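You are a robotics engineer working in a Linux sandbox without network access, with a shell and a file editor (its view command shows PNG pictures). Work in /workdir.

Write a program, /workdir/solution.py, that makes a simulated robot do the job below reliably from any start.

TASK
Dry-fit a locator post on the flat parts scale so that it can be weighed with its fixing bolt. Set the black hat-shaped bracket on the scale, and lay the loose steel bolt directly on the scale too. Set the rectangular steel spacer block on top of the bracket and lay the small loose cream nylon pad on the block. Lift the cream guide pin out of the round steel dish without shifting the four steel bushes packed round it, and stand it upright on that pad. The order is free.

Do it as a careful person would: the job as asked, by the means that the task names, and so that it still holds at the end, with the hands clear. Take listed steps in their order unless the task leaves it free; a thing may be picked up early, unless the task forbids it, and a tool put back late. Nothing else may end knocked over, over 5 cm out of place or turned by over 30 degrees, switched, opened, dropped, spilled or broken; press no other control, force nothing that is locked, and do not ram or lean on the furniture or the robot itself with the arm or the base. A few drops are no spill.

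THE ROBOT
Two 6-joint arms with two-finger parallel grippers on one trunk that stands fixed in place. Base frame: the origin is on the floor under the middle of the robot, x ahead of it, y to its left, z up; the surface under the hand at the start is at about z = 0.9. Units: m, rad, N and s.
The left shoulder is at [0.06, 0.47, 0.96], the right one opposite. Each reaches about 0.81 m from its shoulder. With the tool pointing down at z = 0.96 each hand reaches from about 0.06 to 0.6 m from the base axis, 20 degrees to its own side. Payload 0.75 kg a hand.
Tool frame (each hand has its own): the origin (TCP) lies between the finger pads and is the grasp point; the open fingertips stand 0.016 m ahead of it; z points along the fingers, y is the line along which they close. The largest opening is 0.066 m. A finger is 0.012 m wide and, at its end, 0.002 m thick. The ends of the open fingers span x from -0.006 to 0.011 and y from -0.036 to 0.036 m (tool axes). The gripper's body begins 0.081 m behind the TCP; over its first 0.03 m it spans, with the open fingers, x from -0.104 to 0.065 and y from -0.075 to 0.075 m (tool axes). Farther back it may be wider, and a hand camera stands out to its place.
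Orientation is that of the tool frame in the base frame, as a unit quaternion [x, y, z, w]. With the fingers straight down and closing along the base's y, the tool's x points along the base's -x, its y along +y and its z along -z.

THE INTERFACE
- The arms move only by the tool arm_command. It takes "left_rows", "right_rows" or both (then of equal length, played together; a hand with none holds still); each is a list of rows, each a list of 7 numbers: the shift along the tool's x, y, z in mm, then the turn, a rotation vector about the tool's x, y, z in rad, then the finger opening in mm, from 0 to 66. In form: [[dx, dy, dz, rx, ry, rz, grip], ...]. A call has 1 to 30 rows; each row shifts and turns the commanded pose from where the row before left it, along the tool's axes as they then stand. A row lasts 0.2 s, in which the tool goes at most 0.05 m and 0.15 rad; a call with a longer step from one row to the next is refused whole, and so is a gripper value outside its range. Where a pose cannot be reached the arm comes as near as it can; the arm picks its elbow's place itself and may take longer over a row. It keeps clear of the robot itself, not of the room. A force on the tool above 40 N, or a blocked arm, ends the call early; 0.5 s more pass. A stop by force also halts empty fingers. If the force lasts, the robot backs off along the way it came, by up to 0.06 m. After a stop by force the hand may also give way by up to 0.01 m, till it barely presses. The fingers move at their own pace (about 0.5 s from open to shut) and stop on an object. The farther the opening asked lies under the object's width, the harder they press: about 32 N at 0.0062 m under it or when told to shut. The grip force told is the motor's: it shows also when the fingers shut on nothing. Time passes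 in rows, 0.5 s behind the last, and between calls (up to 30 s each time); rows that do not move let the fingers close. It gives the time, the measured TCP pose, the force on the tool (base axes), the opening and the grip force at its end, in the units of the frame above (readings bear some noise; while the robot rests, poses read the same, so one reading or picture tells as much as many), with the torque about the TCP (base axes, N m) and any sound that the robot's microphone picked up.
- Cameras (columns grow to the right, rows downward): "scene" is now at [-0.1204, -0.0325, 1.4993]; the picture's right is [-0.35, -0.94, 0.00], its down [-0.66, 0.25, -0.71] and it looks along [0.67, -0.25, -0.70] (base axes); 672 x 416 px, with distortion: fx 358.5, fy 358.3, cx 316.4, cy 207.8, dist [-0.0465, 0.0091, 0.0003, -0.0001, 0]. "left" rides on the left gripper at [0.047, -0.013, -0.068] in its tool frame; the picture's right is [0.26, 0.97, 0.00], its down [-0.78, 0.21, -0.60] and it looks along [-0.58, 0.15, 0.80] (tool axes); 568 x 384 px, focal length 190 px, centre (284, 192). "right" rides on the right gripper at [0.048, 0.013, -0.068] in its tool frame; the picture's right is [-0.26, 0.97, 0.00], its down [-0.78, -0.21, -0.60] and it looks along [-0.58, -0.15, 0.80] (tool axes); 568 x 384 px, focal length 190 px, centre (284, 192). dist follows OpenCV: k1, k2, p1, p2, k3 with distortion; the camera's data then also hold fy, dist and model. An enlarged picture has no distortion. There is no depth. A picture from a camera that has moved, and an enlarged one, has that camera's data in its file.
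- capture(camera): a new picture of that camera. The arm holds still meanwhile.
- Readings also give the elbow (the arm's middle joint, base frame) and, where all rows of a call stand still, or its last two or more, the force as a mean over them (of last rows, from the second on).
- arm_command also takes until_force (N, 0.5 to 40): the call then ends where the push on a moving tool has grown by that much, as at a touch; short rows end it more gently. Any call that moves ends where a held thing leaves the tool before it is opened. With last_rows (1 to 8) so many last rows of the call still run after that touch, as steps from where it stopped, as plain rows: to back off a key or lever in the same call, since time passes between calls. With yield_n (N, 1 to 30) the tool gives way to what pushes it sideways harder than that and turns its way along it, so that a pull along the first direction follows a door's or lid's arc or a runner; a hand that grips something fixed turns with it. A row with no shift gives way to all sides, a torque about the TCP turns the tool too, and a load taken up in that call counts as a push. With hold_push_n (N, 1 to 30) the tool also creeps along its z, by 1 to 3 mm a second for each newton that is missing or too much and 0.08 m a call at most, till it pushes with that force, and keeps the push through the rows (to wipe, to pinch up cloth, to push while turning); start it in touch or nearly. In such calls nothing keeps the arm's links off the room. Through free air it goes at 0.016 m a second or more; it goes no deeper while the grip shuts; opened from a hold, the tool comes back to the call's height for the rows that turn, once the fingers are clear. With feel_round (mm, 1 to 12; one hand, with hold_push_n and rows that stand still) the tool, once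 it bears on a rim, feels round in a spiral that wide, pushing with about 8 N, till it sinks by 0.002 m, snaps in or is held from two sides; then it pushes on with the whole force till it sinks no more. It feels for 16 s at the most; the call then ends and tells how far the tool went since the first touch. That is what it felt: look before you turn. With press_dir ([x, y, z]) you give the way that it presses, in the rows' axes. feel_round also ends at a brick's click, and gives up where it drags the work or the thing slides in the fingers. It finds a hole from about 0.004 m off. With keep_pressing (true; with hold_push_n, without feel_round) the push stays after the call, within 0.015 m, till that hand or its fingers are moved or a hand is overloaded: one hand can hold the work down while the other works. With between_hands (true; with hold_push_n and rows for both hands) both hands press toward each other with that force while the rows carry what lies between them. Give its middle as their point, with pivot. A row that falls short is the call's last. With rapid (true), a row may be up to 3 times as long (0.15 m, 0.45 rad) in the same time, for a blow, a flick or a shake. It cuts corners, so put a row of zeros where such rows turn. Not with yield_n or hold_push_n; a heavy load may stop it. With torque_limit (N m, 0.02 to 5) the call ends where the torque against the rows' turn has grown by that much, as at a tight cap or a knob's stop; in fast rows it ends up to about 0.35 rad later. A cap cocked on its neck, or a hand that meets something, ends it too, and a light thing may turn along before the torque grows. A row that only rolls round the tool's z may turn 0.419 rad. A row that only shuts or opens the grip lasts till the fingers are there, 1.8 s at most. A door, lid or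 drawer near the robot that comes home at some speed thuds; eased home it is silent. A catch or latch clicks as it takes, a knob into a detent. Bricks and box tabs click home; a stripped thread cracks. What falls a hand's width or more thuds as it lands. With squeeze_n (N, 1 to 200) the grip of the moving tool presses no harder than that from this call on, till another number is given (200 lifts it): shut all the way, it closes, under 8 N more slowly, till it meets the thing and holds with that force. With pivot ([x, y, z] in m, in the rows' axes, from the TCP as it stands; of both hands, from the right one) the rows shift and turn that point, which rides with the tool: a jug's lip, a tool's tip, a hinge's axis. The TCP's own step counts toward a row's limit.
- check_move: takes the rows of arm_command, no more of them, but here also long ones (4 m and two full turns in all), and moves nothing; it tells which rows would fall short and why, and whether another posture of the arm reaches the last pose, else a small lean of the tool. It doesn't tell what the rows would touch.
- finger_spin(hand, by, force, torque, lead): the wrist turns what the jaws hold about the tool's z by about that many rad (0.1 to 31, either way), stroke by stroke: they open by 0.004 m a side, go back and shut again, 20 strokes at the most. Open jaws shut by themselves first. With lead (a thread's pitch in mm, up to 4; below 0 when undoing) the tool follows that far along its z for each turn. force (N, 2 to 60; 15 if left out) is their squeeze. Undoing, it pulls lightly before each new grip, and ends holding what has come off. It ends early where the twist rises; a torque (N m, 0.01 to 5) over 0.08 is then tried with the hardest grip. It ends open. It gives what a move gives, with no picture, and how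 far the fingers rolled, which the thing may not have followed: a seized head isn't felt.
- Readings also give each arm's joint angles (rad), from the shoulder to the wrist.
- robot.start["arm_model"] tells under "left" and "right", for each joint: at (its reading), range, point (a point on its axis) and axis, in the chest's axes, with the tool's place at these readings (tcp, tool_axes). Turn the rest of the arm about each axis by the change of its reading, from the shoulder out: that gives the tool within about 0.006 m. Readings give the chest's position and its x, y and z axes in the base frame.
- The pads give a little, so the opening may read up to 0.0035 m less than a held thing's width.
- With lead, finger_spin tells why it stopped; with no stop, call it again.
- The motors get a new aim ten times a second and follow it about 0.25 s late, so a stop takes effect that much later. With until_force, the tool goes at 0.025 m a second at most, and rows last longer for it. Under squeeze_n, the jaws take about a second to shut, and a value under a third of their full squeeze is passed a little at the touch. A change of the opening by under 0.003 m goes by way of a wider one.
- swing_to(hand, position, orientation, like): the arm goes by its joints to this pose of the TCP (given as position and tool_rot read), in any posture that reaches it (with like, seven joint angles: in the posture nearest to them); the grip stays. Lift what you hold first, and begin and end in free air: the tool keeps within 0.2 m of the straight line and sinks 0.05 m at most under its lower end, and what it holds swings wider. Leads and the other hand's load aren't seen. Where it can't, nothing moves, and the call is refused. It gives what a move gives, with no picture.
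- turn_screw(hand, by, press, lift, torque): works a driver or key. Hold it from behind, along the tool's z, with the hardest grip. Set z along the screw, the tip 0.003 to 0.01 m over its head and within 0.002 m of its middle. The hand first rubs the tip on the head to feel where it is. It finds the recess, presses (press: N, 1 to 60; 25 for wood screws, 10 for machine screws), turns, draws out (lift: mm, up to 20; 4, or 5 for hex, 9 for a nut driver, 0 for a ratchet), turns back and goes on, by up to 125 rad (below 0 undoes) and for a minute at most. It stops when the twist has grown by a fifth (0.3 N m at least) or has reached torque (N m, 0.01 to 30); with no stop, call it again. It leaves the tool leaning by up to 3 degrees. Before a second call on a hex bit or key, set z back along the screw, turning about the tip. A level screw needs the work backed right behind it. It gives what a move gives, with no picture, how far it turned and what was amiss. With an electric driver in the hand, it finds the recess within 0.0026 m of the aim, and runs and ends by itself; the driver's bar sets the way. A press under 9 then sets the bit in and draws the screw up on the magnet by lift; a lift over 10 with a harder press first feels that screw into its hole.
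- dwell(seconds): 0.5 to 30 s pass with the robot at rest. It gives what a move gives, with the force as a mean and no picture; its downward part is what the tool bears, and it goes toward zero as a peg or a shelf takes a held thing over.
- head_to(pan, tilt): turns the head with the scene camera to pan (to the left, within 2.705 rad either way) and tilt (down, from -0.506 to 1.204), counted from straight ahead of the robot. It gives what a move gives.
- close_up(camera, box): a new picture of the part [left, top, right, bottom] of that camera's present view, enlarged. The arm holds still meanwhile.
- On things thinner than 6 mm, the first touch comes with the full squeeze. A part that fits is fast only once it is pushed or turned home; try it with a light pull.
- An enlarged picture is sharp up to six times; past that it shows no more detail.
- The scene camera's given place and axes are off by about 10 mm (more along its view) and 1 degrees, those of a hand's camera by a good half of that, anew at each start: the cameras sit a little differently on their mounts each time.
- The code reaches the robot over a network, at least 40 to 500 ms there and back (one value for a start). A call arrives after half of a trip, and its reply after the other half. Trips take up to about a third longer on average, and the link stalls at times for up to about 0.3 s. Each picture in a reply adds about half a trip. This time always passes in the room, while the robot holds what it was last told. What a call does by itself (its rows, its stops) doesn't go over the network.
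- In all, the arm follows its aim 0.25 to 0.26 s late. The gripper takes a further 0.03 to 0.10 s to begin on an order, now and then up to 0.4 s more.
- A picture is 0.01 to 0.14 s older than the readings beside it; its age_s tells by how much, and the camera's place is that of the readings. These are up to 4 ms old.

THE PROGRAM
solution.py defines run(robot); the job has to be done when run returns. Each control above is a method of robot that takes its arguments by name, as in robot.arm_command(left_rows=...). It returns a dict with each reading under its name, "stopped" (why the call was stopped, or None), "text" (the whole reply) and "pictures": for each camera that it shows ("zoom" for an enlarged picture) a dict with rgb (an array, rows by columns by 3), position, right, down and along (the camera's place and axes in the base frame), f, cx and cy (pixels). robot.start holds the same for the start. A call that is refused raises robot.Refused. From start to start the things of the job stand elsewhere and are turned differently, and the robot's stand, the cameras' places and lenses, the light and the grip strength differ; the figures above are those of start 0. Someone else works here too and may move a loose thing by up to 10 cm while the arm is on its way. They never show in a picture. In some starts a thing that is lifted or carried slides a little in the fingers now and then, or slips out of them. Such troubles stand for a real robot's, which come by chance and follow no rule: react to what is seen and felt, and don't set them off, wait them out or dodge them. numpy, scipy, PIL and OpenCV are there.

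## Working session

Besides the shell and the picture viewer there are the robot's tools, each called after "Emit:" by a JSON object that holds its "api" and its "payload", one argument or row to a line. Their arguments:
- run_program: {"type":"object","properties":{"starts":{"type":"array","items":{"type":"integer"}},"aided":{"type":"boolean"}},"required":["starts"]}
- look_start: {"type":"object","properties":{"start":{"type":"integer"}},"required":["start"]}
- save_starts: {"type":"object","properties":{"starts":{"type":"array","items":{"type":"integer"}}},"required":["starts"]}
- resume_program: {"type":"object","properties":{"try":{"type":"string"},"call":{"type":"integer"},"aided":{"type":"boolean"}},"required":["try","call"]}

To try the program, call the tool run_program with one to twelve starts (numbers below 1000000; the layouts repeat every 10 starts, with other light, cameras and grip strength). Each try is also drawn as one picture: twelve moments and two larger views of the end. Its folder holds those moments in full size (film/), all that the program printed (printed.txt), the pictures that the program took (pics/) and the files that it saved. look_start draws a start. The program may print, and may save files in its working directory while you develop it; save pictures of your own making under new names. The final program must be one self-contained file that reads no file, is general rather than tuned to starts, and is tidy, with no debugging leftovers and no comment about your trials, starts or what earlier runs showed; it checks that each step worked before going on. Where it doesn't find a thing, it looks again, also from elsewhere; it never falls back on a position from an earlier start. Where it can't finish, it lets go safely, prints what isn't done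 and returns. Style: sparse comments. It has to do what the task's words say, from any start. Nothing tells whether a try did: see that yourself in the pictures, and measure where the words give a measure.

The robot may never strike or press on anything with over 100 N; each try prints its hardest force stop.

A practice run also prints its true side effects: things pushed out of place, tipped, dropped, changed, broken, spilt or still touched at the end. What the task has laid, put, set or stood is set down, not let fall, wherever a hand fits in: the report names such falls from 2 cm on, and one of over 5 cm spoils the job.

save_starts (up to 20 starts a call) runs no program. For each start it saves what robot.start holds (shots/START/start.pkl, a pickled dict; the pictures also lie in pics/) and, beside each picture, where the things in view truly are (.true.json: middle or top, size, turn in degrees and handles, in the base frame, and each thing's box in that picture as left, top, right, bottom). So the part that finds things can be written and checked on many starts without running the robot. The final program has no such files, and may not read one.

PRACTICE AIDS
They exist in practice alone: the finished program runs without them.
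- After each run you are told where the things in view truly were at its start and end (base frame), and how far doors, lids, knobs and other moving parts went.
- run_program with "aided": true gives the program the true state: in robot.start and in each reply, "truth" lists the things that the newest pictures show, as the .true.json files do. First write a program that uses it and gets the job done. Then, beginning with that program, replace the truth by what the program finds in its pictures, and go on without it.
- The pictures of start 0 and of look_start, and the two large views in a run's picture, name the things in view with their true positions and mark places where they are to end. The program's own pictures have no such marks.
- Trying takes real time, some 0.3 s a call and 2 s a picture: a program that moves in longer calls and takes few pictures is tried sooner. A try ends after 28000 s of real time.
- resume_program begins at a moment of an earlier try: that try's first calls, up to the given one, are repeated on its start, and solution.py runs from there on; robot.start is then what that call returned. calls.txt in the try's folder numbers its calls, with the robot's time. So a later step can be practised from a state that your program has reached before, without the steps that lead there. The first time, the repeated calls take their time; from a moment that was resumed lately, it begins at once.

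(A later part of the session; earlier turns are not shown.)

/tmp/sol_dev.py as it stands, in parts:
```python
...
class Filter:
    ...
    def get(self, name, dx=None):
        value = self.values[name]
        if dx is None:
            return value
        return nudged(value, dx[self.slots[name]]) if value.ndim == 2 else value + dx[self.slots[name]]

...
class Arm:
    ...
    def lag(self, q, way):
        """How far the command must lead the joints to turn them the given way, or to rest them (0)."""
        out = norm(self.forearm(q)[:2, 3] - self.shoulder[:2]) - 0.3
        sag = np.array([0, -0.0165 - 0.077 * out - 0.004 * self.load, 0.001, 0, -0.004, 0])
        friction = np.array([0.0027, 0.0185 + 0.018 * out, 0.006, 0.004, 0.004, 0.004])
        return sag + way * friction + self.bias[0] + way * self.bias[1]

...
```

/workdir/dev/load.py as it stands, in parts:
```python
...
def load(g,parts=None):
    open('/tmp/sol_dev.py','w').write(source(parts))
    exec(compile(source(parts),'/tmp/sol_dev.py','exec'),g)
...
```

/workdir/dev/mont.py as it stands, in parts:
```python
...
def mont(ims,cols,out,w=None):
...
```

Emit:
{"api": "run_program", "payload": {
  "starts": [4,2],
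  "aided": true
}}

```text
start 4: the program ran to its end; ended at 328 s after 141 calls; force stops 0; side effects: none; picture: runs/010_start4/film.png
truly, at the start (base frame, m): black hat bracket middle [0.545, -0.284, 0.911], turned -129.0 degrees; parts scale pan top [0.421, -0.05, 0.918], turned 90.0 degrees; bolt middle [0.315, -0.381, 0.909], turned 112.0 degrees; low steel spacer block middle [0.396, -0.254, 0.908], turned -86.0 degrees; spare nylon rest pad middle [0.546, -0.185, 0.907], turned -179.0 degrees; nylon guide pin middle [0.449, 0.15, 0.969], turned 90.0 degrees; steel spacer bush middle [0.449, 0.188, 0.929], turned 90.0 degrees; steel spacer bush middle [0.449, 0.112, 0.929], turned 90.0 degrees; steel spacer bush middle [0.411, 0.15, 0.929], turned 90.0 degrees; steel spacer bush middle [0.487, 0.15, 0.929], turned 90.0 degrees; parts scale middle [0.439, -0.05, 0.909], turned 90.0 degrees; measuring jug middle [0.44, -0.58, 0.972], turned 120.0 degrees; steel parts dish middle [0.449, 0.15, 0.921], turned 90.0 degrees; parts scale tare button middle [0.525, 0.005, 0.919], slid to -0.0 (shut 0.0, open 0.002)
truly, at the end (base frame, m): black hat bracket middle [0.421, -0.038, 0.929], turned -180.0 degrees; parts scale pan top [0.421, -0.05, 0.918], turned 90.0 degrees; bolt middle [0.411, -0.101, 0.927], turned -1.0 degrees; low steel spacer block middle [0.423, -0.037, 0.948], turned -90.0 degrees; spare nylon rest pad middle [0.423, -0.039, 0.963], turned 180.0 degrees; nylon guide pin middle [0.421, -0.037, 1.025], turned 136.0 degrees; steel spacer bush middle [0.449, 0.188, 0.929], turned 90.0 degrees; steel spacer bush middle [0.449, 0.112, 0.929], turned 90.0 degrees; steel spacer bush middle [0.411, 0.15, 0.929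], turned 90.0 degrees; steel spacer bush middle [0.487, 0.15, 0.929], turned 90.0 degrees; measuring jug middle [0.44, -0.58, 0.972], turned 120.0 degrees; lid middle [0.46, -0.85, 1.16], turned 110.0 degrees
truly, parts that move: parts scale tare button slides from 0 (shut) to 2 (open) mm: -0 at the start, -0 to -0 on the way, -0 at the end
calls 142 real 532 {'capture': 45, 'close_up': 61, 'arm_command': 304} []

start 2: the program ran to its end; ended at 566 s after 209 calls; force stops 1, the hardest at 40 N; side effects: jug was pushed out of place; picture: runs/010_start2/film.png
truly, at the start (base frame, m): black hat bracket middle [0.453, -0.41, 0.911], turned -179.0 degrees; parts scale pan top [0.384, -0.05, 0.918], turned 90.0 degrees; bolt middle [0.312, -0.256, 0.909], turned -89.0 degrees; low steel spacer block middle [0.396, -0.21, 0.908], turned -120.0 degrees; spare nylon rest pad middle [0.534, -0.285, 0.907], turned 110.0 degrees; nylon guide pin middle [0.412, 0.15, 0.969], turned 90.0 degrees; steel spacer bush middle [0.412, 0.188, 0.929], turned 90.0 degrees; steel spacer bush middle [0.412, 0.112, 0.929], turned 90.0 degrees; steel spacer bush middle [0.374, 0.15, 0.929], turned 90.0 degrees; steel spacer bush middle [0.45, 0.15, 0.929], turned 90.0 degrees; measuring jug middle [0.44, -0.58, 0.972], turned 120.0 degrees; parts scale middle [0.402, -0.05, 0.909], turned 90.0 degrees; steel parts dish middle [0.412, 0.15, 0.921], turned 90.0 degrees; parts scale tare button middle [0.488, 0.005, 0.919], slid to -0.0 (shut 0.0, open 0.002)
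truly, at the end (base frame, m): black hat bracket middle [0.506, -0.488, 0.911], turned 175.0 degrees; parts scale pan top [0.384, -0.05, 0.918], turned 90.0 degrees; bolt middle [0.365, -0.049, 0.927], turned 179.0 degrees; low steel spacer block middle [0.396, -0.21, 0.908], turned -120.0 degrees; spare nylon rest pad middle [0.534, -0.285, 0.907], turned 110.0 degrees; nylon guide pin middle [0.412, 0.15, 0.969], turned 90.0 degrees; steel spacer bush middle [0.412, 0.188, 0.929], turned 90.0 degrees; steel spacer bush middle [0.412, 0.112, 0.929], turned 90.0 degrees; steel spacer bush middle [0.374, 0.15, 0.929], turned 90.0 degrees; steel spacer bush middle [0.45, 0.15, 0.929], turned 90.0 degrees; measuring jug middle [0.364, -0.682, 0.972], turned 95.0 degrees; steel parts dish middle [0.412, 0.15, 0.921], turned 90.0 degrees
truly, parts that move: parts scale tare button slides from 0 (shut) to 2 (open) mm: -0 at the start, -0 to -0 on the way, -0 at the end
the bracket has shifted
no grip brings the bracket to its place
no grip brings the bracket to its place
no grip brings the bracket to its place
no grip brings the bracket to its place
no grip brings the bracket to its place
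no grip brings the bracket to its place
no grip brings the bracket to its place
something holds the right hand up
the fingers missed the bolt
the right arm stopped: stopped in row 23 (right hand): the force on the tool passed its limit at 40 N (the readings are from after the stop); the commanded pose is now the measured one
not done: the bracket is not on the scale
not done: the block is not on the bracket
not done: the pad is not on the block
not done: the pin is not on the pad
calls 210 real 724 {'capture': 20, 'close_up': 118, 'arm_command': 499} ['[23] TROUBLE the bracket has shifted', '[23] TROUBLE no grip brings the bracket to its place', '[32] TROUBLE no grip brings the bracket to its place', '[39] TROUBLE no grip brings the bracket to its place', '[46] TROUBLE no grip brings the bracket to its place', '[53] TROUBLE no grip brings the bracket to its place', '[60] TROUBLE no grip brings the bracket to its place', '[67] TROUBLE no grip brings the bracket to its place', '[85] TROUBLE something holds the right hand up', '[152] TROUBLE the fingers missed the bolt', '[169] TROUBLE the right arm stopped: stopped in row 23 (right hand): the force on the tool passed its limit at 40 N (the readings are from after the stop); the commanded pose is now the measured one']
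```

```bash
cd /workdir; cut -c1-200 runs/010_start2/trace.txt | sed -n '18,48p;70,135p'
```

```text
[12] see head  bolt 0.77[-5.1 -6.4 -0.5]
[13] see head  bolt 0.91[-4.3 -6.5 -0.5]
[13] see head  post 0.88 scale 0.87 dish 0.89 pin 0.86[-5.1 -6.3  0.1] bracket 0.85[-4.6 -6.3 -0. ] pad 0.71[-4.6 -6.3 -0. ] block 0.73[-5.1 -7.   0. ] bolt 0.69[-4.4 -6.6 -0.5]
[13] see head  scale 0.88 dish 0.89 pin 0.89[-5.4 -6.7  0.1]
[13] see head  post 0.90 scale 0.99 bracket 0.83[-4.7 -6.7 -0. ] pad 0.68[-4.7 -6.7 -0. ] block 0.67[-5.2 -7.4  0. ] bolt 0.74[-4.6 -7.  -0.5]
[13] plan bracket right cost 3.5 (3.4) w 0.0485 [ 448.2 -411.7  924.5] pitch 32 yaw -89 -> [378.7 -51.3 942.6] pitch 32 yaw -270
[14] drive right 337mm miss [-2.2 -1.2  1. ] q [  3.7 -11.5   9.4  -2.1  -4.2   7.1] F [-2.5 -3.2 -3.7]
[15] eye True [98.2 97.5] [ 1.4  4.  -0.2 -2.7  0.8  0.6]
[15] see right  post 0.76 scale 0.85 dish 0.67 pin 0.71[-5.9  7.5  0. ] pad 0.82[-2.8  8.2 -0. ] block 0.88[-3.8  6.8  0. ] bolt 0.73[-2.9  6.7 -0.4] | tool moved [-12.7   6.5   4.2][3.6 2.3 2.2]
[16] drive right 50mm miss [ 0.1 -1.8  4.1] q [ -2.8 -10.5   0.7  -0.1  -0.6  -6.5] F [-7.9 -8.6 -6.2]
[17] see right  scale 0.88 bracket 0.84[ 1.4 11.5 -0. ] block 0.85[-1.1 10.3  0. ] bolt 0.72[ 0.   9.9 -0.5] | tool moved [ 1.8  3.1 -2.1][0.3 0.3 0.5]
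[19] drive right 277mm miss [ 1.1  0.9 -1.9] q [-2.1  9.  -8.9  6.5  3.   2.7] F [6.5 2.4 1.3]
[20] fingers (0.066,) 0.0659 0.0
[21] see right  bracket 0.80[ 2.1 12.5  0. ] | tool moved [ 0.9  1.9 -2.3][0.3 0.3 0.1]
[22] drive right 51mm miss [ 0.8 -1.2 -1.1] q [-4.7 -0.2  2.2  2.  -7.  -6.4] F [ 1.2  0.1 -1.2]
[23] see right  bracket 0.00[-61.9  79.5   0. ] | tool moved [0. 0. 0.][0. 0. 0.]
[23] see right  bracket 0.82[ 3.5 12.5  0.1] | tool moved [-0.   0.3 -0.6][0.  0.2 0. ]
[23] TROUBLE the bracket has shifted
[23] TROUBLE no grip brings the bracket to its place
[25] drive right 378mm miss [265.  126.6 -45.3] q [ 676.5  923.2 -700.5 -590.4  -50.8 1840.2] F [19.1 11.8 11.7]
[26] see head  dish 0.93 pin 0.94[-6.6 13.1 -0. ]
[27] see head  post 0.58 scale 1.00 pad 0.96[ 0.9 13.1 -0. ]
[28] see head  scale 1.00 block 0.81[-0.4 11.1  0. ] bolt 0.92[ 0.8 10.7 -0.5]
[29] see head  block 0.78[-0.4 11.1  0. ] bolt 0.93[ 0.7 10.7 -0.5]
[30] see head  bracket 0.86[ 3.2 12.7  0. ]
[31] see head  scale 0.93 dish 0.94 pin 0.91[-3.9 12.2  0.1]
[32] see head  scale 0.94 dish 0.90 pin 0.83[-3.7 12.1  0.1] pad 0.91[ 1. 13. -0.] block 0.84[-0.3 11.1  0. ] bolt 0.87[ 0.8 10.6 -0.4]
[32] TROUBLE no grip brings the bracket to its place
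[33] see head  dish 0.94 pin 0.93[-3.6 12.1  0.1]
[34] see head  post 0.60 scale 1.00 pad 0.96[ 1.1 12.6 -0. ]
[35] see head  scale 1.00 block 0.82[-0.1 10.9  0. ] bolt 0.92[ 1.  10.5 -0.4]
[54] see head  dish 0.95 pin 0.93[-2.9 12.1  0.3]
[55] see head  post 0.61 scale 1.00 pad 0.96[ 1.5 12.4 -0.2]
[56] see head  scale 1.00 block 0.80[ 0.2 10.9  0.1] bolt 0.92[ 1.1 10.5 -0.3]
[57] see head  block 0.75[ 0.2 10.9  0.1] bolt 0.93[ 1.1 10.5 -0.3]
[58] see head  bracket 0.85[ 3.5 11.9 -0. ]
[59] see head  scale 0.96 dish 0.95 pin 0.91[-2.8 12.1  0.3]
[60] see head  scale 0.94 dish 0.91 pin 0.85[-2.8 12.1  0.3] pad 0.90[ 1.6 12.4 -0.2] block 0.84[ 0.3 10.9  0.1] bolt 0.87[ 1.1 10.6 -0.3]
[60] TROUBLE no grip brings the bracket to its place
[61] see head  dish 0.95 pin 0.93[-2.7 12.1  0.3]
[62] see head  post 0.60 scale 1.00 pad 0.96[ 1.7 12.3 -0.2]
[63] see head  scale 1.00 block 0.78[ 0.3 10.9  0.1] bolt 0.94[ 1.2 10.6 -0.3]
[64] see head  block 0.75[ 0.3 10.9  0.1] bolt 0.93[ 1.1 10.6 -0.3]
[65] see head  bracket 0.86[ 3.4 11.7 -0.1]
[66] see head  scale 0.97 dish 0.96 pin 0.92[-2.7 12.1  0.3]
[67] see head  scale 0.93 dish 0.90 pin 0.85[-2.7 12.1  0.3] pad 0.90[ 1.7 12.3 -0.2] block 0.84[ 0.3 10.9  0.1] bolt 0.87[ 1.2 10.6 -0.3]
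[67] TROUBLE no grip brings the bracket to its place
[68] see head  dish 0.96 pin 0.93[-2.7 12.1  0.3]
[69] see head  post 0.61 scale 1.00 pad 0.96[ 1.8 12.3 -0.2]
[70] see head  scale 1.00 block 0.79[ 0.4 10.9  0.1] bolt 0.92[ 1.2 10.6 -0.2]
[71] see head  block 0.75[ 0.3 10.9  0.1] bolt 0.92[ 1.1 10.6 -0.2]
[72] see head  bracket 0.86[ 3.6 11.7 -0.1]
[73] see head  scale 0.97 dish 0.96 pin 0.92[-2.6 12.1  0.4]
[74] see head  scale 0.93 dish 0.91 pin 0.86[-2.6 12.1  0.4] pad 0.90[ 1.9 12.3 -0.3] block 0.84[ 0.4 10.9  0.1] bolt 0.84[ 1.2 10.6 -0.2]
[74] plan bolt right cost 0.0 (0.0) w 0.0096 [ 313.1 -243.9  918.4] pitch 22 yaw -268 -> [344.1 -37.1 935.5] pitch 22 yaw -270
[77] drive right 250mm miss [ 227.2 -220.9   61.5] q [ -227.3   521.3  -667.9 -1162.3   306.7  2390.1] F [-1.9 -1.6 -6.9]
[78] fingers (np.float64(0.031599999999999996),) 0.032 0.1
[79] see right  | tool moved [0. 0. 0.][0. 0. 0.]
[84] drive right 346mm miss [ 241.6 -255.6  133.7] q [ -341.2   304.9  -650.6 -1174.1   216.8  2514.9] F [-14.5  -5.1  -5.7]
[85] see right  | tool moved [0. 0. 0.][0. 0. 0.]
[85] TROUBLE something holds the right hand up
[88] drive right 380mm miss [ 244.9   38.4 -134.2] q [ 452.8  780.  -202.1 -450.8 -324.2 2709.5] F [-7.9 -1.3 -2.6]
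[89] see head  dish 0.96 pin 0.94[-2.6 12.1  0.4]
[90] see head  post 0.63 scale 1.00 pad 0.96[ 1.9 12.3 -0.3]
[91] see head  scale 1.00 block 0.79[ 0.4 10.9  0.1] bolt 0.91[ 1.2 10.6 -0.2]
[92] see head  block 0.76[ 0.4 10.9  0.1] bolt 0.89[ 1.2 10.7 -0.1]
[93] see head  bracket 0.86[ 3.7 11.7 -0.1]
[94] see head  scale 0.95 dish 0.95 pin 0.92[-2.6 12.1  0.4]
[95] see head  scale 0.93 dish 0.91 pin 0.83[-2.6 12.1  0.4] pad 0.91[ 2.  12.3 -0.3] block 0.83[ 0.4 10.9  0.1] bolt 0.83[ 1.2 10.7 -0.1]
[95] plan bolt right cost 0.0 (0.0) w 0.0096 [ 313.1 -243.8  918.5] pitch 22 yaw -267 -> [424.2 -36.3 935.6] pitch 22 yaw -270
[99] drive right 252mm miss [ 230.1 -139.6   -2. ] q [-208.2  362.3 -327.2 -875.  -293.1 1397.7] F [8.2 1.  0.9]
[100] fingers (np.float64(0.031599999999999996),) 0.032 0.2
[101] see right  post 0.88 bracket 0.85[ 5.2 10.3 -0.3] pad 0.85[ 2.4 11.3  0.1] | tool moved [-1.5 -1.8 -1.6][-0.4  0.2  0.1]
[104] drive right 281mm miss [ 252.8 -169.2    2.2] q [-297.7  380.6 -411.  -943.9 -252.5 1454.9] F [ 0.3 -0.6 -2. ]
[105] see right  post 0.81 bracket 0.78[ 5.2 10.5 -0.2] | tool moved [-0.2  0.3 -0.4][-0.  -0.1  0. ]
[109] drive right 304mm miss [ 252.1 -164.7    6.5] q [-289.2  374.5 -418.  -932.6 -240.1 1439.7] F [-3.9 -0.2 -0.7]
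[113] drive right 301mm miss [ 253.9 -161.4    6.4] q [-285.2  380.5 -427.7 -925.3 -239.  1438.1] F [1.  0.6 1.3]
[117] drive right 301mm miss [ 252.  -161.6    6.2] q [-284.1  378.3 -426.1 -921.9 -230.7 1431. ] F [-14.1  -3.5  -3.3]
[121] drive right 299mm miss [ 253.7 -161.2    4.1] q [-286.5  384.8 -429.1 -916.8 -238.3 1430.2] F [-0.4 -0.3 -0.7]
[125] drive right 301mm miss [ 254.2 -160.6    3.9] q [-284.7  387.9 -433.3 -917.9 -234.5 1429.3] F [-4.7 -1.  -2.3]
[129] drive right 305mm miss [ 266.3 -172.5   14.7] q [-320.3  376.9 -471.3 -969.  -216.1 1475.4] F [-3.9 -0.9  3. ]
[130] see right  post 1.00 bracket 0.15[ 9.2 18.5 -0.1] | tool moved [-0.1  0.2  0. ][0. 0. 0.]
[135] drive right 318mm miss [ 266.  -169.2   14.3] q [-313.6  379.8 -476.5 -964.7 -208.  1472.9] F [-11.2  -0.5   2.3]
[139] drive right 316mm miss [ 265.3 -169.1   14.5] q [-312.2  378.8 -476.1 -965.8 -203.9 1474.3] F [-9.2  0.1  3.3]
[143] drive right 315mm miss [ 264.  -170.7   14.5] q [-315.   375.4 -472.1 -962.6 -202.3 1469.1] F [-11.8  -1.2   2.7]
[147] drive right 315mm miss [ 264.6 -168.3   14.4] q [-311.7  378.1 -477.1 -956.5 -200.8 1465.3] F [-16.   -1.9   1.5]
[151] drive right 314mm miss [ 263.8 -169.3   14.6] q [-313.5  372.9 -467.5 -962.7 -210.  1473.1] F [-14.7  -2.5   0.1]
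[152] fingers (0.0,) 0.0 17.4
[152] TROUBLE the fingers missed the bolt
[153] fingers (0.022,) 0.0221 0.1
[156] drive right 475mm miss [350.4  -4.1  58.6] q [  465.3  1188.8 -1338.7 -1046.2  -238.2   441.1] F [4.3 0.6 4.9]
[157] see head  dish 0.96 pin 0.94[-2.4 10.9  0.3]
[158] see head  post 0.60 scale 1.00 pad 0.96[ 2.6 11.4  0.1]
[159] see head  scale 1.00 block 0.78[1.3 9.7 0.1] bolt 0.90[ 2.1  9.3 -0.1]
[160] see head  block 0.77[1.3 9.7 0.1] bolt 0.91[ 2.1  9.4 -0. ]
[161] see head  bracket 0.15[16.2 21.5 -0.1]
[161] see head  bracket 0.81[ 5.1 10.4 -0.2]
```

View /workdir/runs/010_start2/film.png

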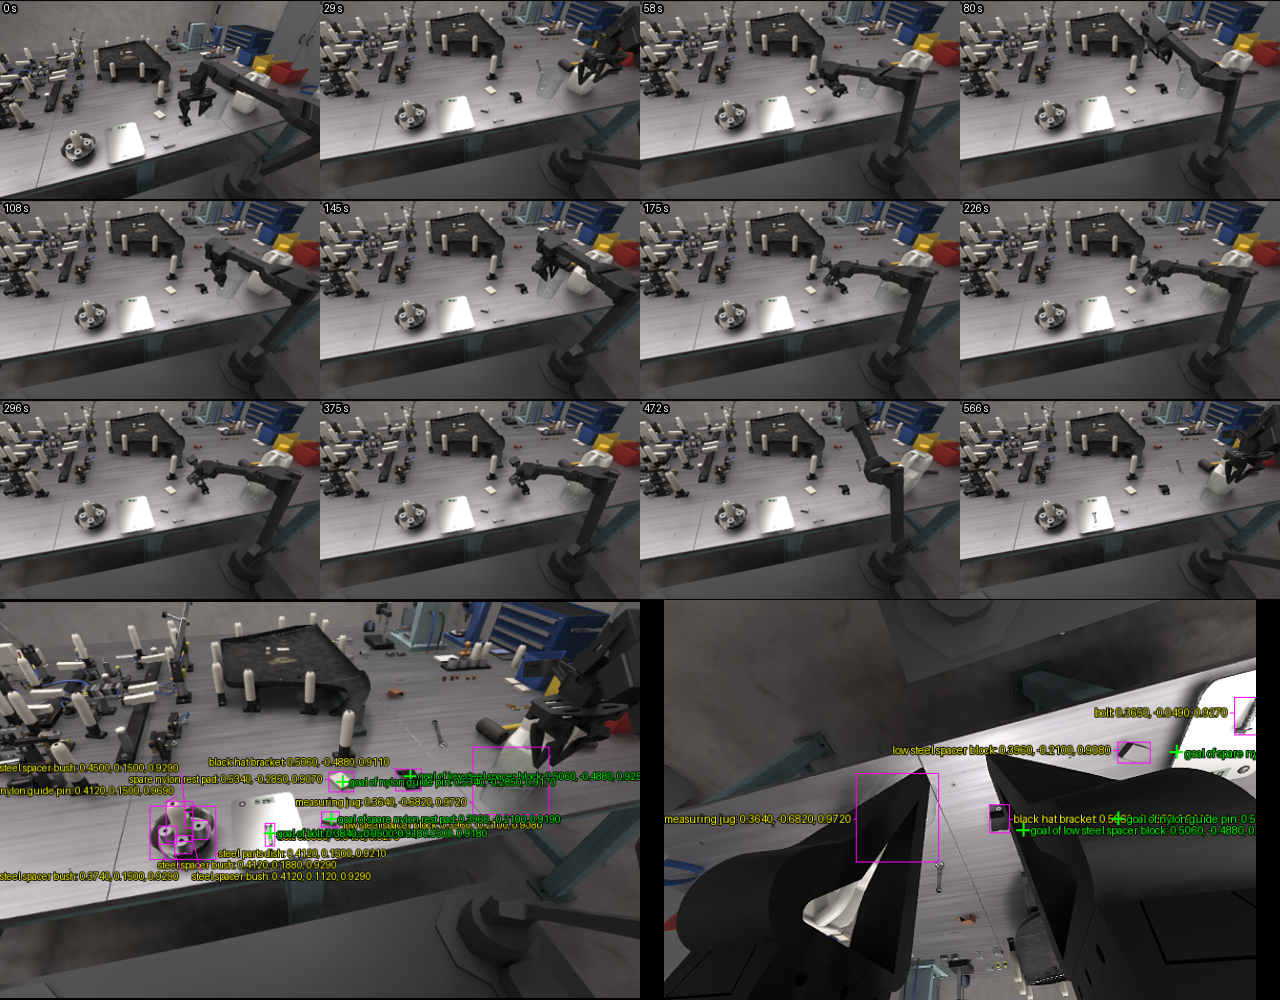

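```bash
cd /workdir; python3 - <<'EOF'
import pickle,numpy as np
np.set_printoptions(suppress=True,precision=3,linewidth=200)
L=pickle.load(open('runs/010_start2/log.pkl','rb'))
for i in (22,24,25,75,76,77):
    n,k,r=L[i]; print(i,n,len(k.get('right_rows',[])),r['stopped'],r['right_joint angles'],r['right_position']); print('   ',r['text'][:420].replace('\n',' | '))
print(L[0][2]['arm_model']['right'])
for side,q0,path,aim,q,pace,free,b,l in pickle.load(open('runs/010_start2/lag.pkl','rb'))[3:5]:
    print(q0); print(path[::4]); print(path[-1])
EOF
```

```text
22 arm_command 12 None [0.445, 0.339, 0.0, 1.6, -0.597, 1.489, 2.152] [0.4616, -0.4023, 0.9557]
    t: 58.1 | left_position: [0.2418, 0.4401, 1.1973] | left_tool_rot: [0.002, 1.0, 0.0, -0.006] | left_ft_force: [2.0, 0.5, -0.2] | left_ft_torque: [0.0, -0.02, -0.06] | left_opening: 0.0659 | left_finger_force: 0.0 | left_joint angles: [0.161, -0.454, 0.0, 1.534, 0.002, 2.073, 0.157] | left_elbow: [-0.017, 0.482, 1.2559] | right_position: [0.4616, -0.4023, 0.9557] | right_tool_rot: [0.67, 0.672, -0.208, 0.239] | right_ft_force: [1.2, 0.1, -
24 arm_command 30 None [0.45, 0.367, 0.0, 0.766, -0.71, 2.182, 1.714] [0.452, -0.3988, 1.1851]
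    t: 63.7 | left_position: [0.2417, 0.44, 1.1974] | left_tool_rot: [0.002, 1.0, 0.0, -0.006] | left_ft_force: [0.8, 0.3, 0.4] | left_ft_torque: [0.0, -0.02, 0.02] | left_opening: 0.0659 | left_finger_force: 0.1 | left_joint angles: [0.161, -0.454, 0.0, 1.534, 0.002, 2.073, 0.157] | left_elbow: [-0.0169, 0.483, 1.256] | right_position: [0.452, -0.3988, 1.1851] | right_tool_rot: [0.692, 0.651, -0.213, 0.229] | right_ft_force: [-20.1, -11.4, -
25 arm_command 6 None [0.478, 0.353, 0.0, 0.904, -0.675, 2.08, 1.686] [0.4605, -0.3857, 1.1542]
    t: 65.5 | left_position: [0.2417, 0.44, 1.1974] | left_tool_rot: [0.002, 1.0, 0.0, -0.006] | left_ft_force: [0.9, 0.3, -0.1] | left_ft_torque: [0.03, -0.02, 0.0] | left_opening: 0.0659 | left_finger_force: 0.1 | left_joint angles: [0.161, -0.454, 0.0, 1.534, 0.002, 2.073, 0.157] | left_elbow: [-0.0169, 0.483, 1.256] | right_position: [0.4605, -0.3857, 1.1542] | right_tool_rot: [0.643, 0.697, -0.224, 0.225] | right_ft_force: [19.1, 11.8, 1
75 arm_command 30 None [0.4, 0.326, 0.0, 0.833, -0.674, 2.194, 1.934] [0.4416, -0.419, 1.1825]
    t: 93.0 | left_position: [0.2414, 0.4401, 1.1976] | left_tool_rot: [0.002, 1.0, 0.0, -0.005] | left_ft_force: [0.0, -0.8, 0.5] | left_ft_torque: [0.03, -0.04, 0.03] | left_opening: 0.0659 | left_finger_force: 0.0 | left_joint angles: [0.161, -0.456, 0.0, 1.534, 0.002, 2.075, 0.159] | left_elbow: [-0.0169, 0.483, 1.256] | right_position: [0.4416, -0.419, 1.1825] | right_tool_rot: [0.769, 0.562, -0.204, 0.226] | right_ft_force: [-2.3, -1.2,
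76 arm_command 30 None [0.421, 0.394, 0.0, 0.716, -0.716, 2.197, 1.944] [0.4579, -0.4082, 1.1861]
    t: 94.4 | left_position: [0.2413, 0.4401, 1.1976] | left_tool_rot: [0.002, 1.0, 0.0, -0.005] | left_ft_force: [1.3, 0.2, -0.1] | left_ft_torque: [0.0, -0.02, -0.03] | left_opening: 0.0659 | left_finger_force: 0.1 | left_joint angles: [0.161, -0.456, 0.0, 1.534, 0.002, 2.075, 0.159] | left_elbow: [-0.0169, 0.483, 1.256] | right_position: [0.4579, -0.4082, 1.1861] | right_tool_rot: [0.775, 0.55, -0.185, 0.249] | right_ft_force: [-21.6, -11.
77 arm_command 27 None [0.281, 0.339, 0.0, 1.37, -0.869, 1.47, 1.185] [0.5395, -0.4896, 1.0519]
    t: 100.4 | left_position: [0.2413, 0.4401, 1.1977] | left_tool_rot: [0.002, 1.0, 0.0, -0.005] | left_ft_force: [0.4, 0.2, 0.5] | left_ft_torque: [-0.03, 0.0, 0.0] | left_opening: 0.0659 | left_finger_force: 0.1 | left_joint angles: [0.161, -0.456, 0.0, 1.534, 0.002, 2.075, 0.159] | left_elbow: [-0.0179, 0.4829, 1.256] | right_position: [0.5395, -0.4896, 1.0519] | right_tool_rot: [0.352, 0.837, -0.322, 0.268] | right_ft_force: [-1.9, -1.6,
{'at': [0.53459, -0.26686, 0.0, 1.69698, -0.00297, 1.72089, 0.53128], 'range': [[-3.05433, 3.05433], [-1.81514, 1.22173], [0.0, 0.0], [0.03491, 3.10669], [-3.05433, 3.05433], [-1.8326, 2.19911], [-3.05433, 3.05433]], 'point': [[0.06, -0.47, -0.048], [0.06, -0.47, 0.0], [0.06, -0.47, 0.0], [0.0413, -0.481, 0.3051], [0.2117, -0.3801, 0.3331], [0.2969, -0.3297, 0.3472], [0.2962, -0.3305, 0.2424]], 'axis': [[0.0, 0.0, 1.0], [-0.5095, 0.8605, 0.0], [0.0, 0.0, 0.0], [-0.5095, 0.8605, 0.0], [0.852, 0.5045, 0.1403], [-0.5092, 0.8607, -0.0029], [-0.0066, -0.0073, -1.0]], 'slides': [False, False, False, False, False, False, False], 'tcp': [0.2957, -0.3312, 0.1474], 'tool_axes': [[-1.0, -0.0021, 0.0058], [-0.0022,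 1.0, -0.0073], [-0.0058, -0.0073, -1.0]]}
[ 0.475  0.32   1.454 -0.576  1.654  2.1  ]
[[ 0.47   0.321  1.486 -0.579  1.621  2.111]
 [ 0.45   0.339  1.598 -0.598  1.496  2.158]]
[ 0.45   0.339  1.598 -0.598  1.496  2.158]
[ 0.447  0.34   1.599 -0.596  1.489  2.154]
[[ 0.447  0.327  1.579 -0.595  1.519  2.137]
 [ 0.447  0.286  1.481 -0.594  1.641  2.07 ]
 [ 0.447  0.266  1.354 -0.602  1.768  1.998]
 [ 0.447  0.271  1.192 -0.622  1.904  1.918]
 [ 0.447  0.309  0.979 -0.659  2.054  1.818]
 [ 0.447  0.41   0.651 -0.74   2.24   1.665]
 [ 0.41   0.406  0.575 -0.743  2.296  1.499]
 [ 0.36   0.329  0.655 -0.69   2.283  1.365]
 [ 0.31   0.251  0.737 -0.637  2.27   1.232]
 [ 0.26   0.174  0.819 -0.585  2.257  1.1  ]
 [ 0.211  0.096  0.901 -0.532  2.243  0.967]
 [ 0.162  0.018  0.983 -0.479  2.23   0.835]
 [ 0.113 -0.06   1.065 -0.426  2.217  0.702]
 [ 0.064 -0.138  1.148 -0.373  2.204  0.57 ]
 [ 0.015 -0.216  1.23  -0.321  2.191  0.438]
 [-0.033 -0.294  1.313 -0.269  2.178  0.306]
 [-0.081 -0.372  1.395 -0.216  2.165  0.174]
 [-0.129 -0.45   1.477 -0.164  2.152  0.042]
 [-0.176 -0.529  1.559 -0.112  2.139 -0.089]]
[-0.199 -0.568  1.601 -0.086  2.133 -0.154]
```

```bash
cd /workdir; python3 - <<'EOF'
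import pickle,numpy as np
L=pickle.load(open('runs/010_start2/log.pkl','rb'))
for i in (22,24,25,169):
    n,k,r=L[i]; print(i,[x for x in r['text'].split('\n') if not x.startswith(('left_','right_','t:','chest','head'))], [k for k in r if k not in L[0][2]])
EOF
grep -v "see head" runs/010_start4/trace.txt | grep -E "drive|fingers" | cut -c1-130 | awk '{$1="";print}' | head -90
```

```text
22 ["right joints allow a turn about the tool's z of: [0.873, -5.061]"] ["right joints allow a turn about the tool's z of"]
24 ['right hand out of reach, approached as far as the arm can: row 11 (row 11: joint 5 at its end (1 is at the shoulder); short by 0.009 m and 0.0 rad)', "right joints allow a turn about the tool's z of: [1.222, -4.712]"] ['right hand out of reach, approached as far as the arm can', "right joints allow a turn about the tool's z of"]
25 ["right joints allow a turn about the tool's z of: [1.222, -4.712]"] ["right joints allow a turn about the tool's z of"]
169 ["right joints allow a turn about the tool's z of: [4.189, -1.92]", 'stops so far: 1, the hardest at 40 N', 'stopped in row 23 (right hand): the force on the tool passed its limit at 40 N (the readings are from after the stop); the commanded pose is now the measured one'] ["right joints allow a turn about the tool's z of", 'stops so far', 'stopped in row 23 (right hand)']
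 drive right 350mm miss [-0.8 0.3 -0.6] q [ 2.2 -2.2 4.7 -0.4 -3.6 2.6] F [-1.9 -1.4 -2.9]
 drive right 42mm miss [-0.5 -1.3 4.6] q [ 1.2 -13.8 4.4 -4.9 -5.7 4.7] F [5.7 6. 6.9]
 drive right 255mm miss [-0.1 -0.4 -0.8] q [-0.9 3.2 -3.4 -0.5 5.8 -3.6] F [5.7 1. 1.6]
 fingers (np.float64(0.066),) 0.0659 0.0
 drive right 53mm miss [-0.1 -0. -1.5] q [-0.8 2.2 1.7 2.6 -1.6 -3.8] F [7.3 1.6 1.8]
 drive right 22mm miss [-1.5 -0.2 0.3] q [ 1.4 -3.4 3.2 -3.6 2.9 2.2] F [-3. -1.8 -0.9]
 fingers (0.0,) 0.0433 25.7
 drive right 40mm miss [-0.3 -0.5 -1.8] q [-0.1 -0.6 6.9 -1.2 -7. 2.1] F [ 3.1 1.5 -1.9]
 drive right 274mm miss [-0.4 -1.3 0. ] q [-2.4 -3.9 5.5 4.8 -0.3 0.4] F [ -7.7 -11.9 -7. ]
 drive right 16mm miss [0.7 1. 1.6] q [-0.5 1.4 -7.6 1.7 2. -4.1] F [ 2.6 4.2 -0.7]
 drive right 10mm miss [-0.3 -0. 0.5] q [-0.3 0.6 -3.4 2.7 4.6 -2. ] F [-1.9 -0.6 -1. ]
 fingers (0.0653,) 0.0652 0.1
 drive right 56mm miss [-2. -0.6 -3.1] q [ 0.4 -0.8 9.6 5.8 -0.7 3. ] F [-1.2 -1.8 -3. ]
 drive right 353mm miss [ 3. -0.8 0.6] q [-2.7 5.9 -7.5 -4.4 -1.9 -4.3] F [ 2. -0.4 -0.7]
 fingers (np.float64(0.031599999999999996),) 0.0312 0.1
 drive right 57mm miss [-0. -0.2 -1.9] q [ 1.6 7.5 -0.4 -3.2 0.3 4.1] F [ 1.8 -0.6 -4.1]
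 drive right 22mm miss [-0.9 0.5 -0.9] q [ 0.5 1.6 1.9 3.4 0.2 -1. ] F [-2.8 -1.2 -5.3]
 fingers (0.0,) 0.0085 24.9
 drive right 40mm miss [ 1.6 -0.3 1.3] q [ 1.1 1.3 -6.1 -5.7 2.2 -0.8] F [ 4.4 0.7 -0.4]
 drive right 296mm miss [ 1. -0.1 2.7] q [-2.7 -3.2 -3.5 2.7 0.9 -8.6] F [-0.9 -1.2 -3.4]
 drive right 18mm miss [ 0. -0.5 -0.1] q [ 0.9 0.3 -0.2 -4.3 2. 5.3] F [6.4 5.7 0.2]
 drive right 8mm miss [-0.6 -0.1 3.2] q [-0.5 -7.5 1.9 3. 0.8 -0.6] F [-6.4 -6.4 -4. ]
 drive right 4mm miss [ 0.2 -0.4 1. ] q [-0.3 -2.3 0.6 -1.4 0.4 -0.5] F [6.4 7.2 0.3]
 fingers (0.0305,) 0.0305 0.0
 drive right 57mm miss [-0.6 -0.7 2.6] q [ 0.2 -6.4 2.1 -0.6 1.5 2.5] F [ 9.3 10.1 5.9]
 drive right 156mm miss [-1.2 0.6 -1.8] q [ 3.1 1.9 3.1 0.1 -0.5 1.3] F [-0.8 0.5 -2. ]
 fingers (np.float64(0.062),) 0.0615 0.1
 drive right 54mm miss [ 0.4 -0.9 -1.1] q [-3.2 1.2 2.3 1.6 -3.3 -5.8] F [ 1.3 -0.9 -2.8]
 drive right 23mm miss [ 0.1 -0.3 -0.9] q [-2.3 0.7 2.4 2.9 -4.6 -4.4] F [ 0. -0.8 -1.5]
 fingers (0.0,) 0.0395 24.8
 drive right 40mm miss [-0.1 -0.3 0.5] q [-0.5 -0. -2.7 1.8 5.4 1.7] F [ 2.1 1.6 -4.2]
 drive right 217mm miss [-0.9 -1.1 2.9] q [ 0.2 -9.8 7.7 0.3 -1.6 2.1] F [-4.3 -7.1 -5.9]
 drive right 19mm miss [-1.4 0.2 -0.4] q [ 1.2 1.3 -2.4 4.2 6. 1.7] F [ -7.8 -10.9 -7.6]
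 drive right 8mm miss [ 0.6 -0.5 2. ] q [-0.3 -2.2 -1.9 -2.9 2.8 0.3] F [-2. -3.8 -4. ]
 drive right 3mm miss [1.2 1.2 2.5] q [ 0.2 -2.9 -1.1 -3. -7.1 1.1] F [11.1 17.2 6.4]
 fingers (0.0615,) 0.0615 0.0
 drive right 55mm miss [-0.1 1.7 1.2] q [ 2.2 2.8 -8.1 -0.9 1.8 0.8] F [5.6 8.9 4.2]
 drive right 218mm miss [-0.1 -0.7 -2. ] q [ 2.4 -2.6 7.1 -11. -6.9 4.7] F [-6.6 -1.9 -4.9]
 fingers (0.066,) 0.0659 0.0
 drive right 54mm miss [ 0.8 0. -0.6] q [-0.1 3.9 -5.2 -1.4 1.5 -3. ] F [1.8 0.6 0.3]
 drive right 22mm miss [-0.3 -0.4 -0.8] q [-0.6 -2.2 6.9 1.9 -5.5 -2.8] F [-9. -3. -2.7]
 fingers (0.0,) 0.0449 25.1
 drive right 40mm miss [ 0.7 -1.1 -2.4] q [ 0. -0.6 6.9 -6.3 -9.3 2.3] F [-2.4 0.2 -3.9]
 drive right 195mm miss [ 0.1 2. -0.3] q [ 2.1 6.6 -9.5 0.2 3.9 4.9] F [-3. -1.2 -5.4]
 drive right 16mm miss [ 0.8 -1. 1.3] q [-2.4 -0.4 -4. -1.3 5.9 1.9] F [-3.7 -3.2 -2.4]
 drive right 10mm miss [-0.6 0.1 0.5] q [-1. 0.4 -1.4 5. 4.8 -3. ] F [-2.6 -1.8 -3. ]
 fingers (0.066,) 0.0659 0.1
 drive right 54mm miss [-1.3 0.5 0.2] q [ 3.1 -3.7 5.3 -1.4 -4.4 -0.5] F [ 0.7 1.7 -0.7]
 drive right 516mm miss [1.4 1.7 0.8] q [12.6 8.6 -8.1 0.9 6.4 11.2] F [ 0.9 -2.5 2.1]
 drive left 387mm miss [-1.4 0.2 0.2] q [-1.3 -5.4 7.4 -1.8 -4.4 1.4] F [-2.8 2.2 -4.3]
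 drive left 30mm miss [0.6 1. 2.4] q [ 1.6 -7.8 5.7 1.1 -5.5 2.2] F [ 3.9 -5.3 2.2]
 drive left 152mm miss [ 0.5 1.6 -1.8] q [1.6 1.4 1.1 6.3 1.2 0.7] F [ 1.4 -0.5 -1. ]
 fingers (np.float64(0.057999999999999996),) 0.058 0.1
 drive left 50mm miss [-0.4 -0.4 -0.1] q [-1.8 0.3 -1.1 2.7 1.1 -3.1] F [ 2.1 -1.8 -0.2]
 drive left 22mm miss [ 0.5 -0.2 0.1] q [-0.6 0.4 -1.5 2.3 -1.4 -2.9] F [ 8. -3.6 0.6]
 drive left 1mm miss [ 0.3 -0.2 0.4] q [-0. 0.5 -1.9 0.4 0.4 -1.4] F [ 3.8 -1.8 1. ]
 fingers (0.0, 4) 0.0357 4.4
 fingers (0.0,) 0.0351 23.3
 drive left 40mm miss [-1.3 1.5 -2.2] q [-0.9 -4.2 10.6 6.2 -4.9 -0.6] F [-2.2 1.4 -3.8]
 drive left 202mm miss [-1.2 0.1 3.6] q [ 0.2 -4.6 -3.8 -8. 4.9 1.8] F [ 4.8 -8.9 4.3]
 drive left 19mm miss [-1.6 0.2 -1.8] q [-1.3 1.1 0.1 -4. 7.5 -4.1] F [-9.3 13.9 -9.1]
 drive left 6mm miss [ 0.2 -1.3 0.8] q [-2.2 2.3 -4. 6. -2.3 -4.6] F [ 6.4 -10.2 3.2]
 fingers (0.0571,) 0.0571 0.0
 drive left 53mm miss [-0.5 -1.1 -4.3] q [ 0.1 3.9 5.2 -6.1 -4.2 6.4] F [-2.5 5.3 -5.7]
 drive left 513mm miss [ 0.3 -1.6 0.2] q [-6.3 2.7 -2.8 -2. 1.5 -0.1] F [-1.5 -2.4 1.2]
```

```bash
cd /workdir; python3 - <<'EOF'
import pickle,numpy as np,cv2,sys
sys.path.insert(0,'dev'); from mont import mont
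ims=[]
for d in ('010_start2','010_start4','008_start0','007_start1','007_start13','007_start6'):
    L=pickle.load(open(f'runs/{d}/log.pkl','rb'))
    z=[r['pictures']['zoom'] for n,k,r in L if n=='close_up'][2]['rgb']
    im=z[...,::-1] if z.ndim==3 else cv2.imdecode(z,1)[...,::-1]
    print(im.shape); h,w=im.shape[:2]; ims.append(np.ascontiguousarray(im[:int(h*.8),w//3:]))
mont(ims,3,'view/jugs.png',520)
EOF
```

```text
(416, 672, 3)
(416, 672, 3)
(416, 672, 3)
(416, 672, 3)
(416, 672, 3)
(416, 672, 3)
```

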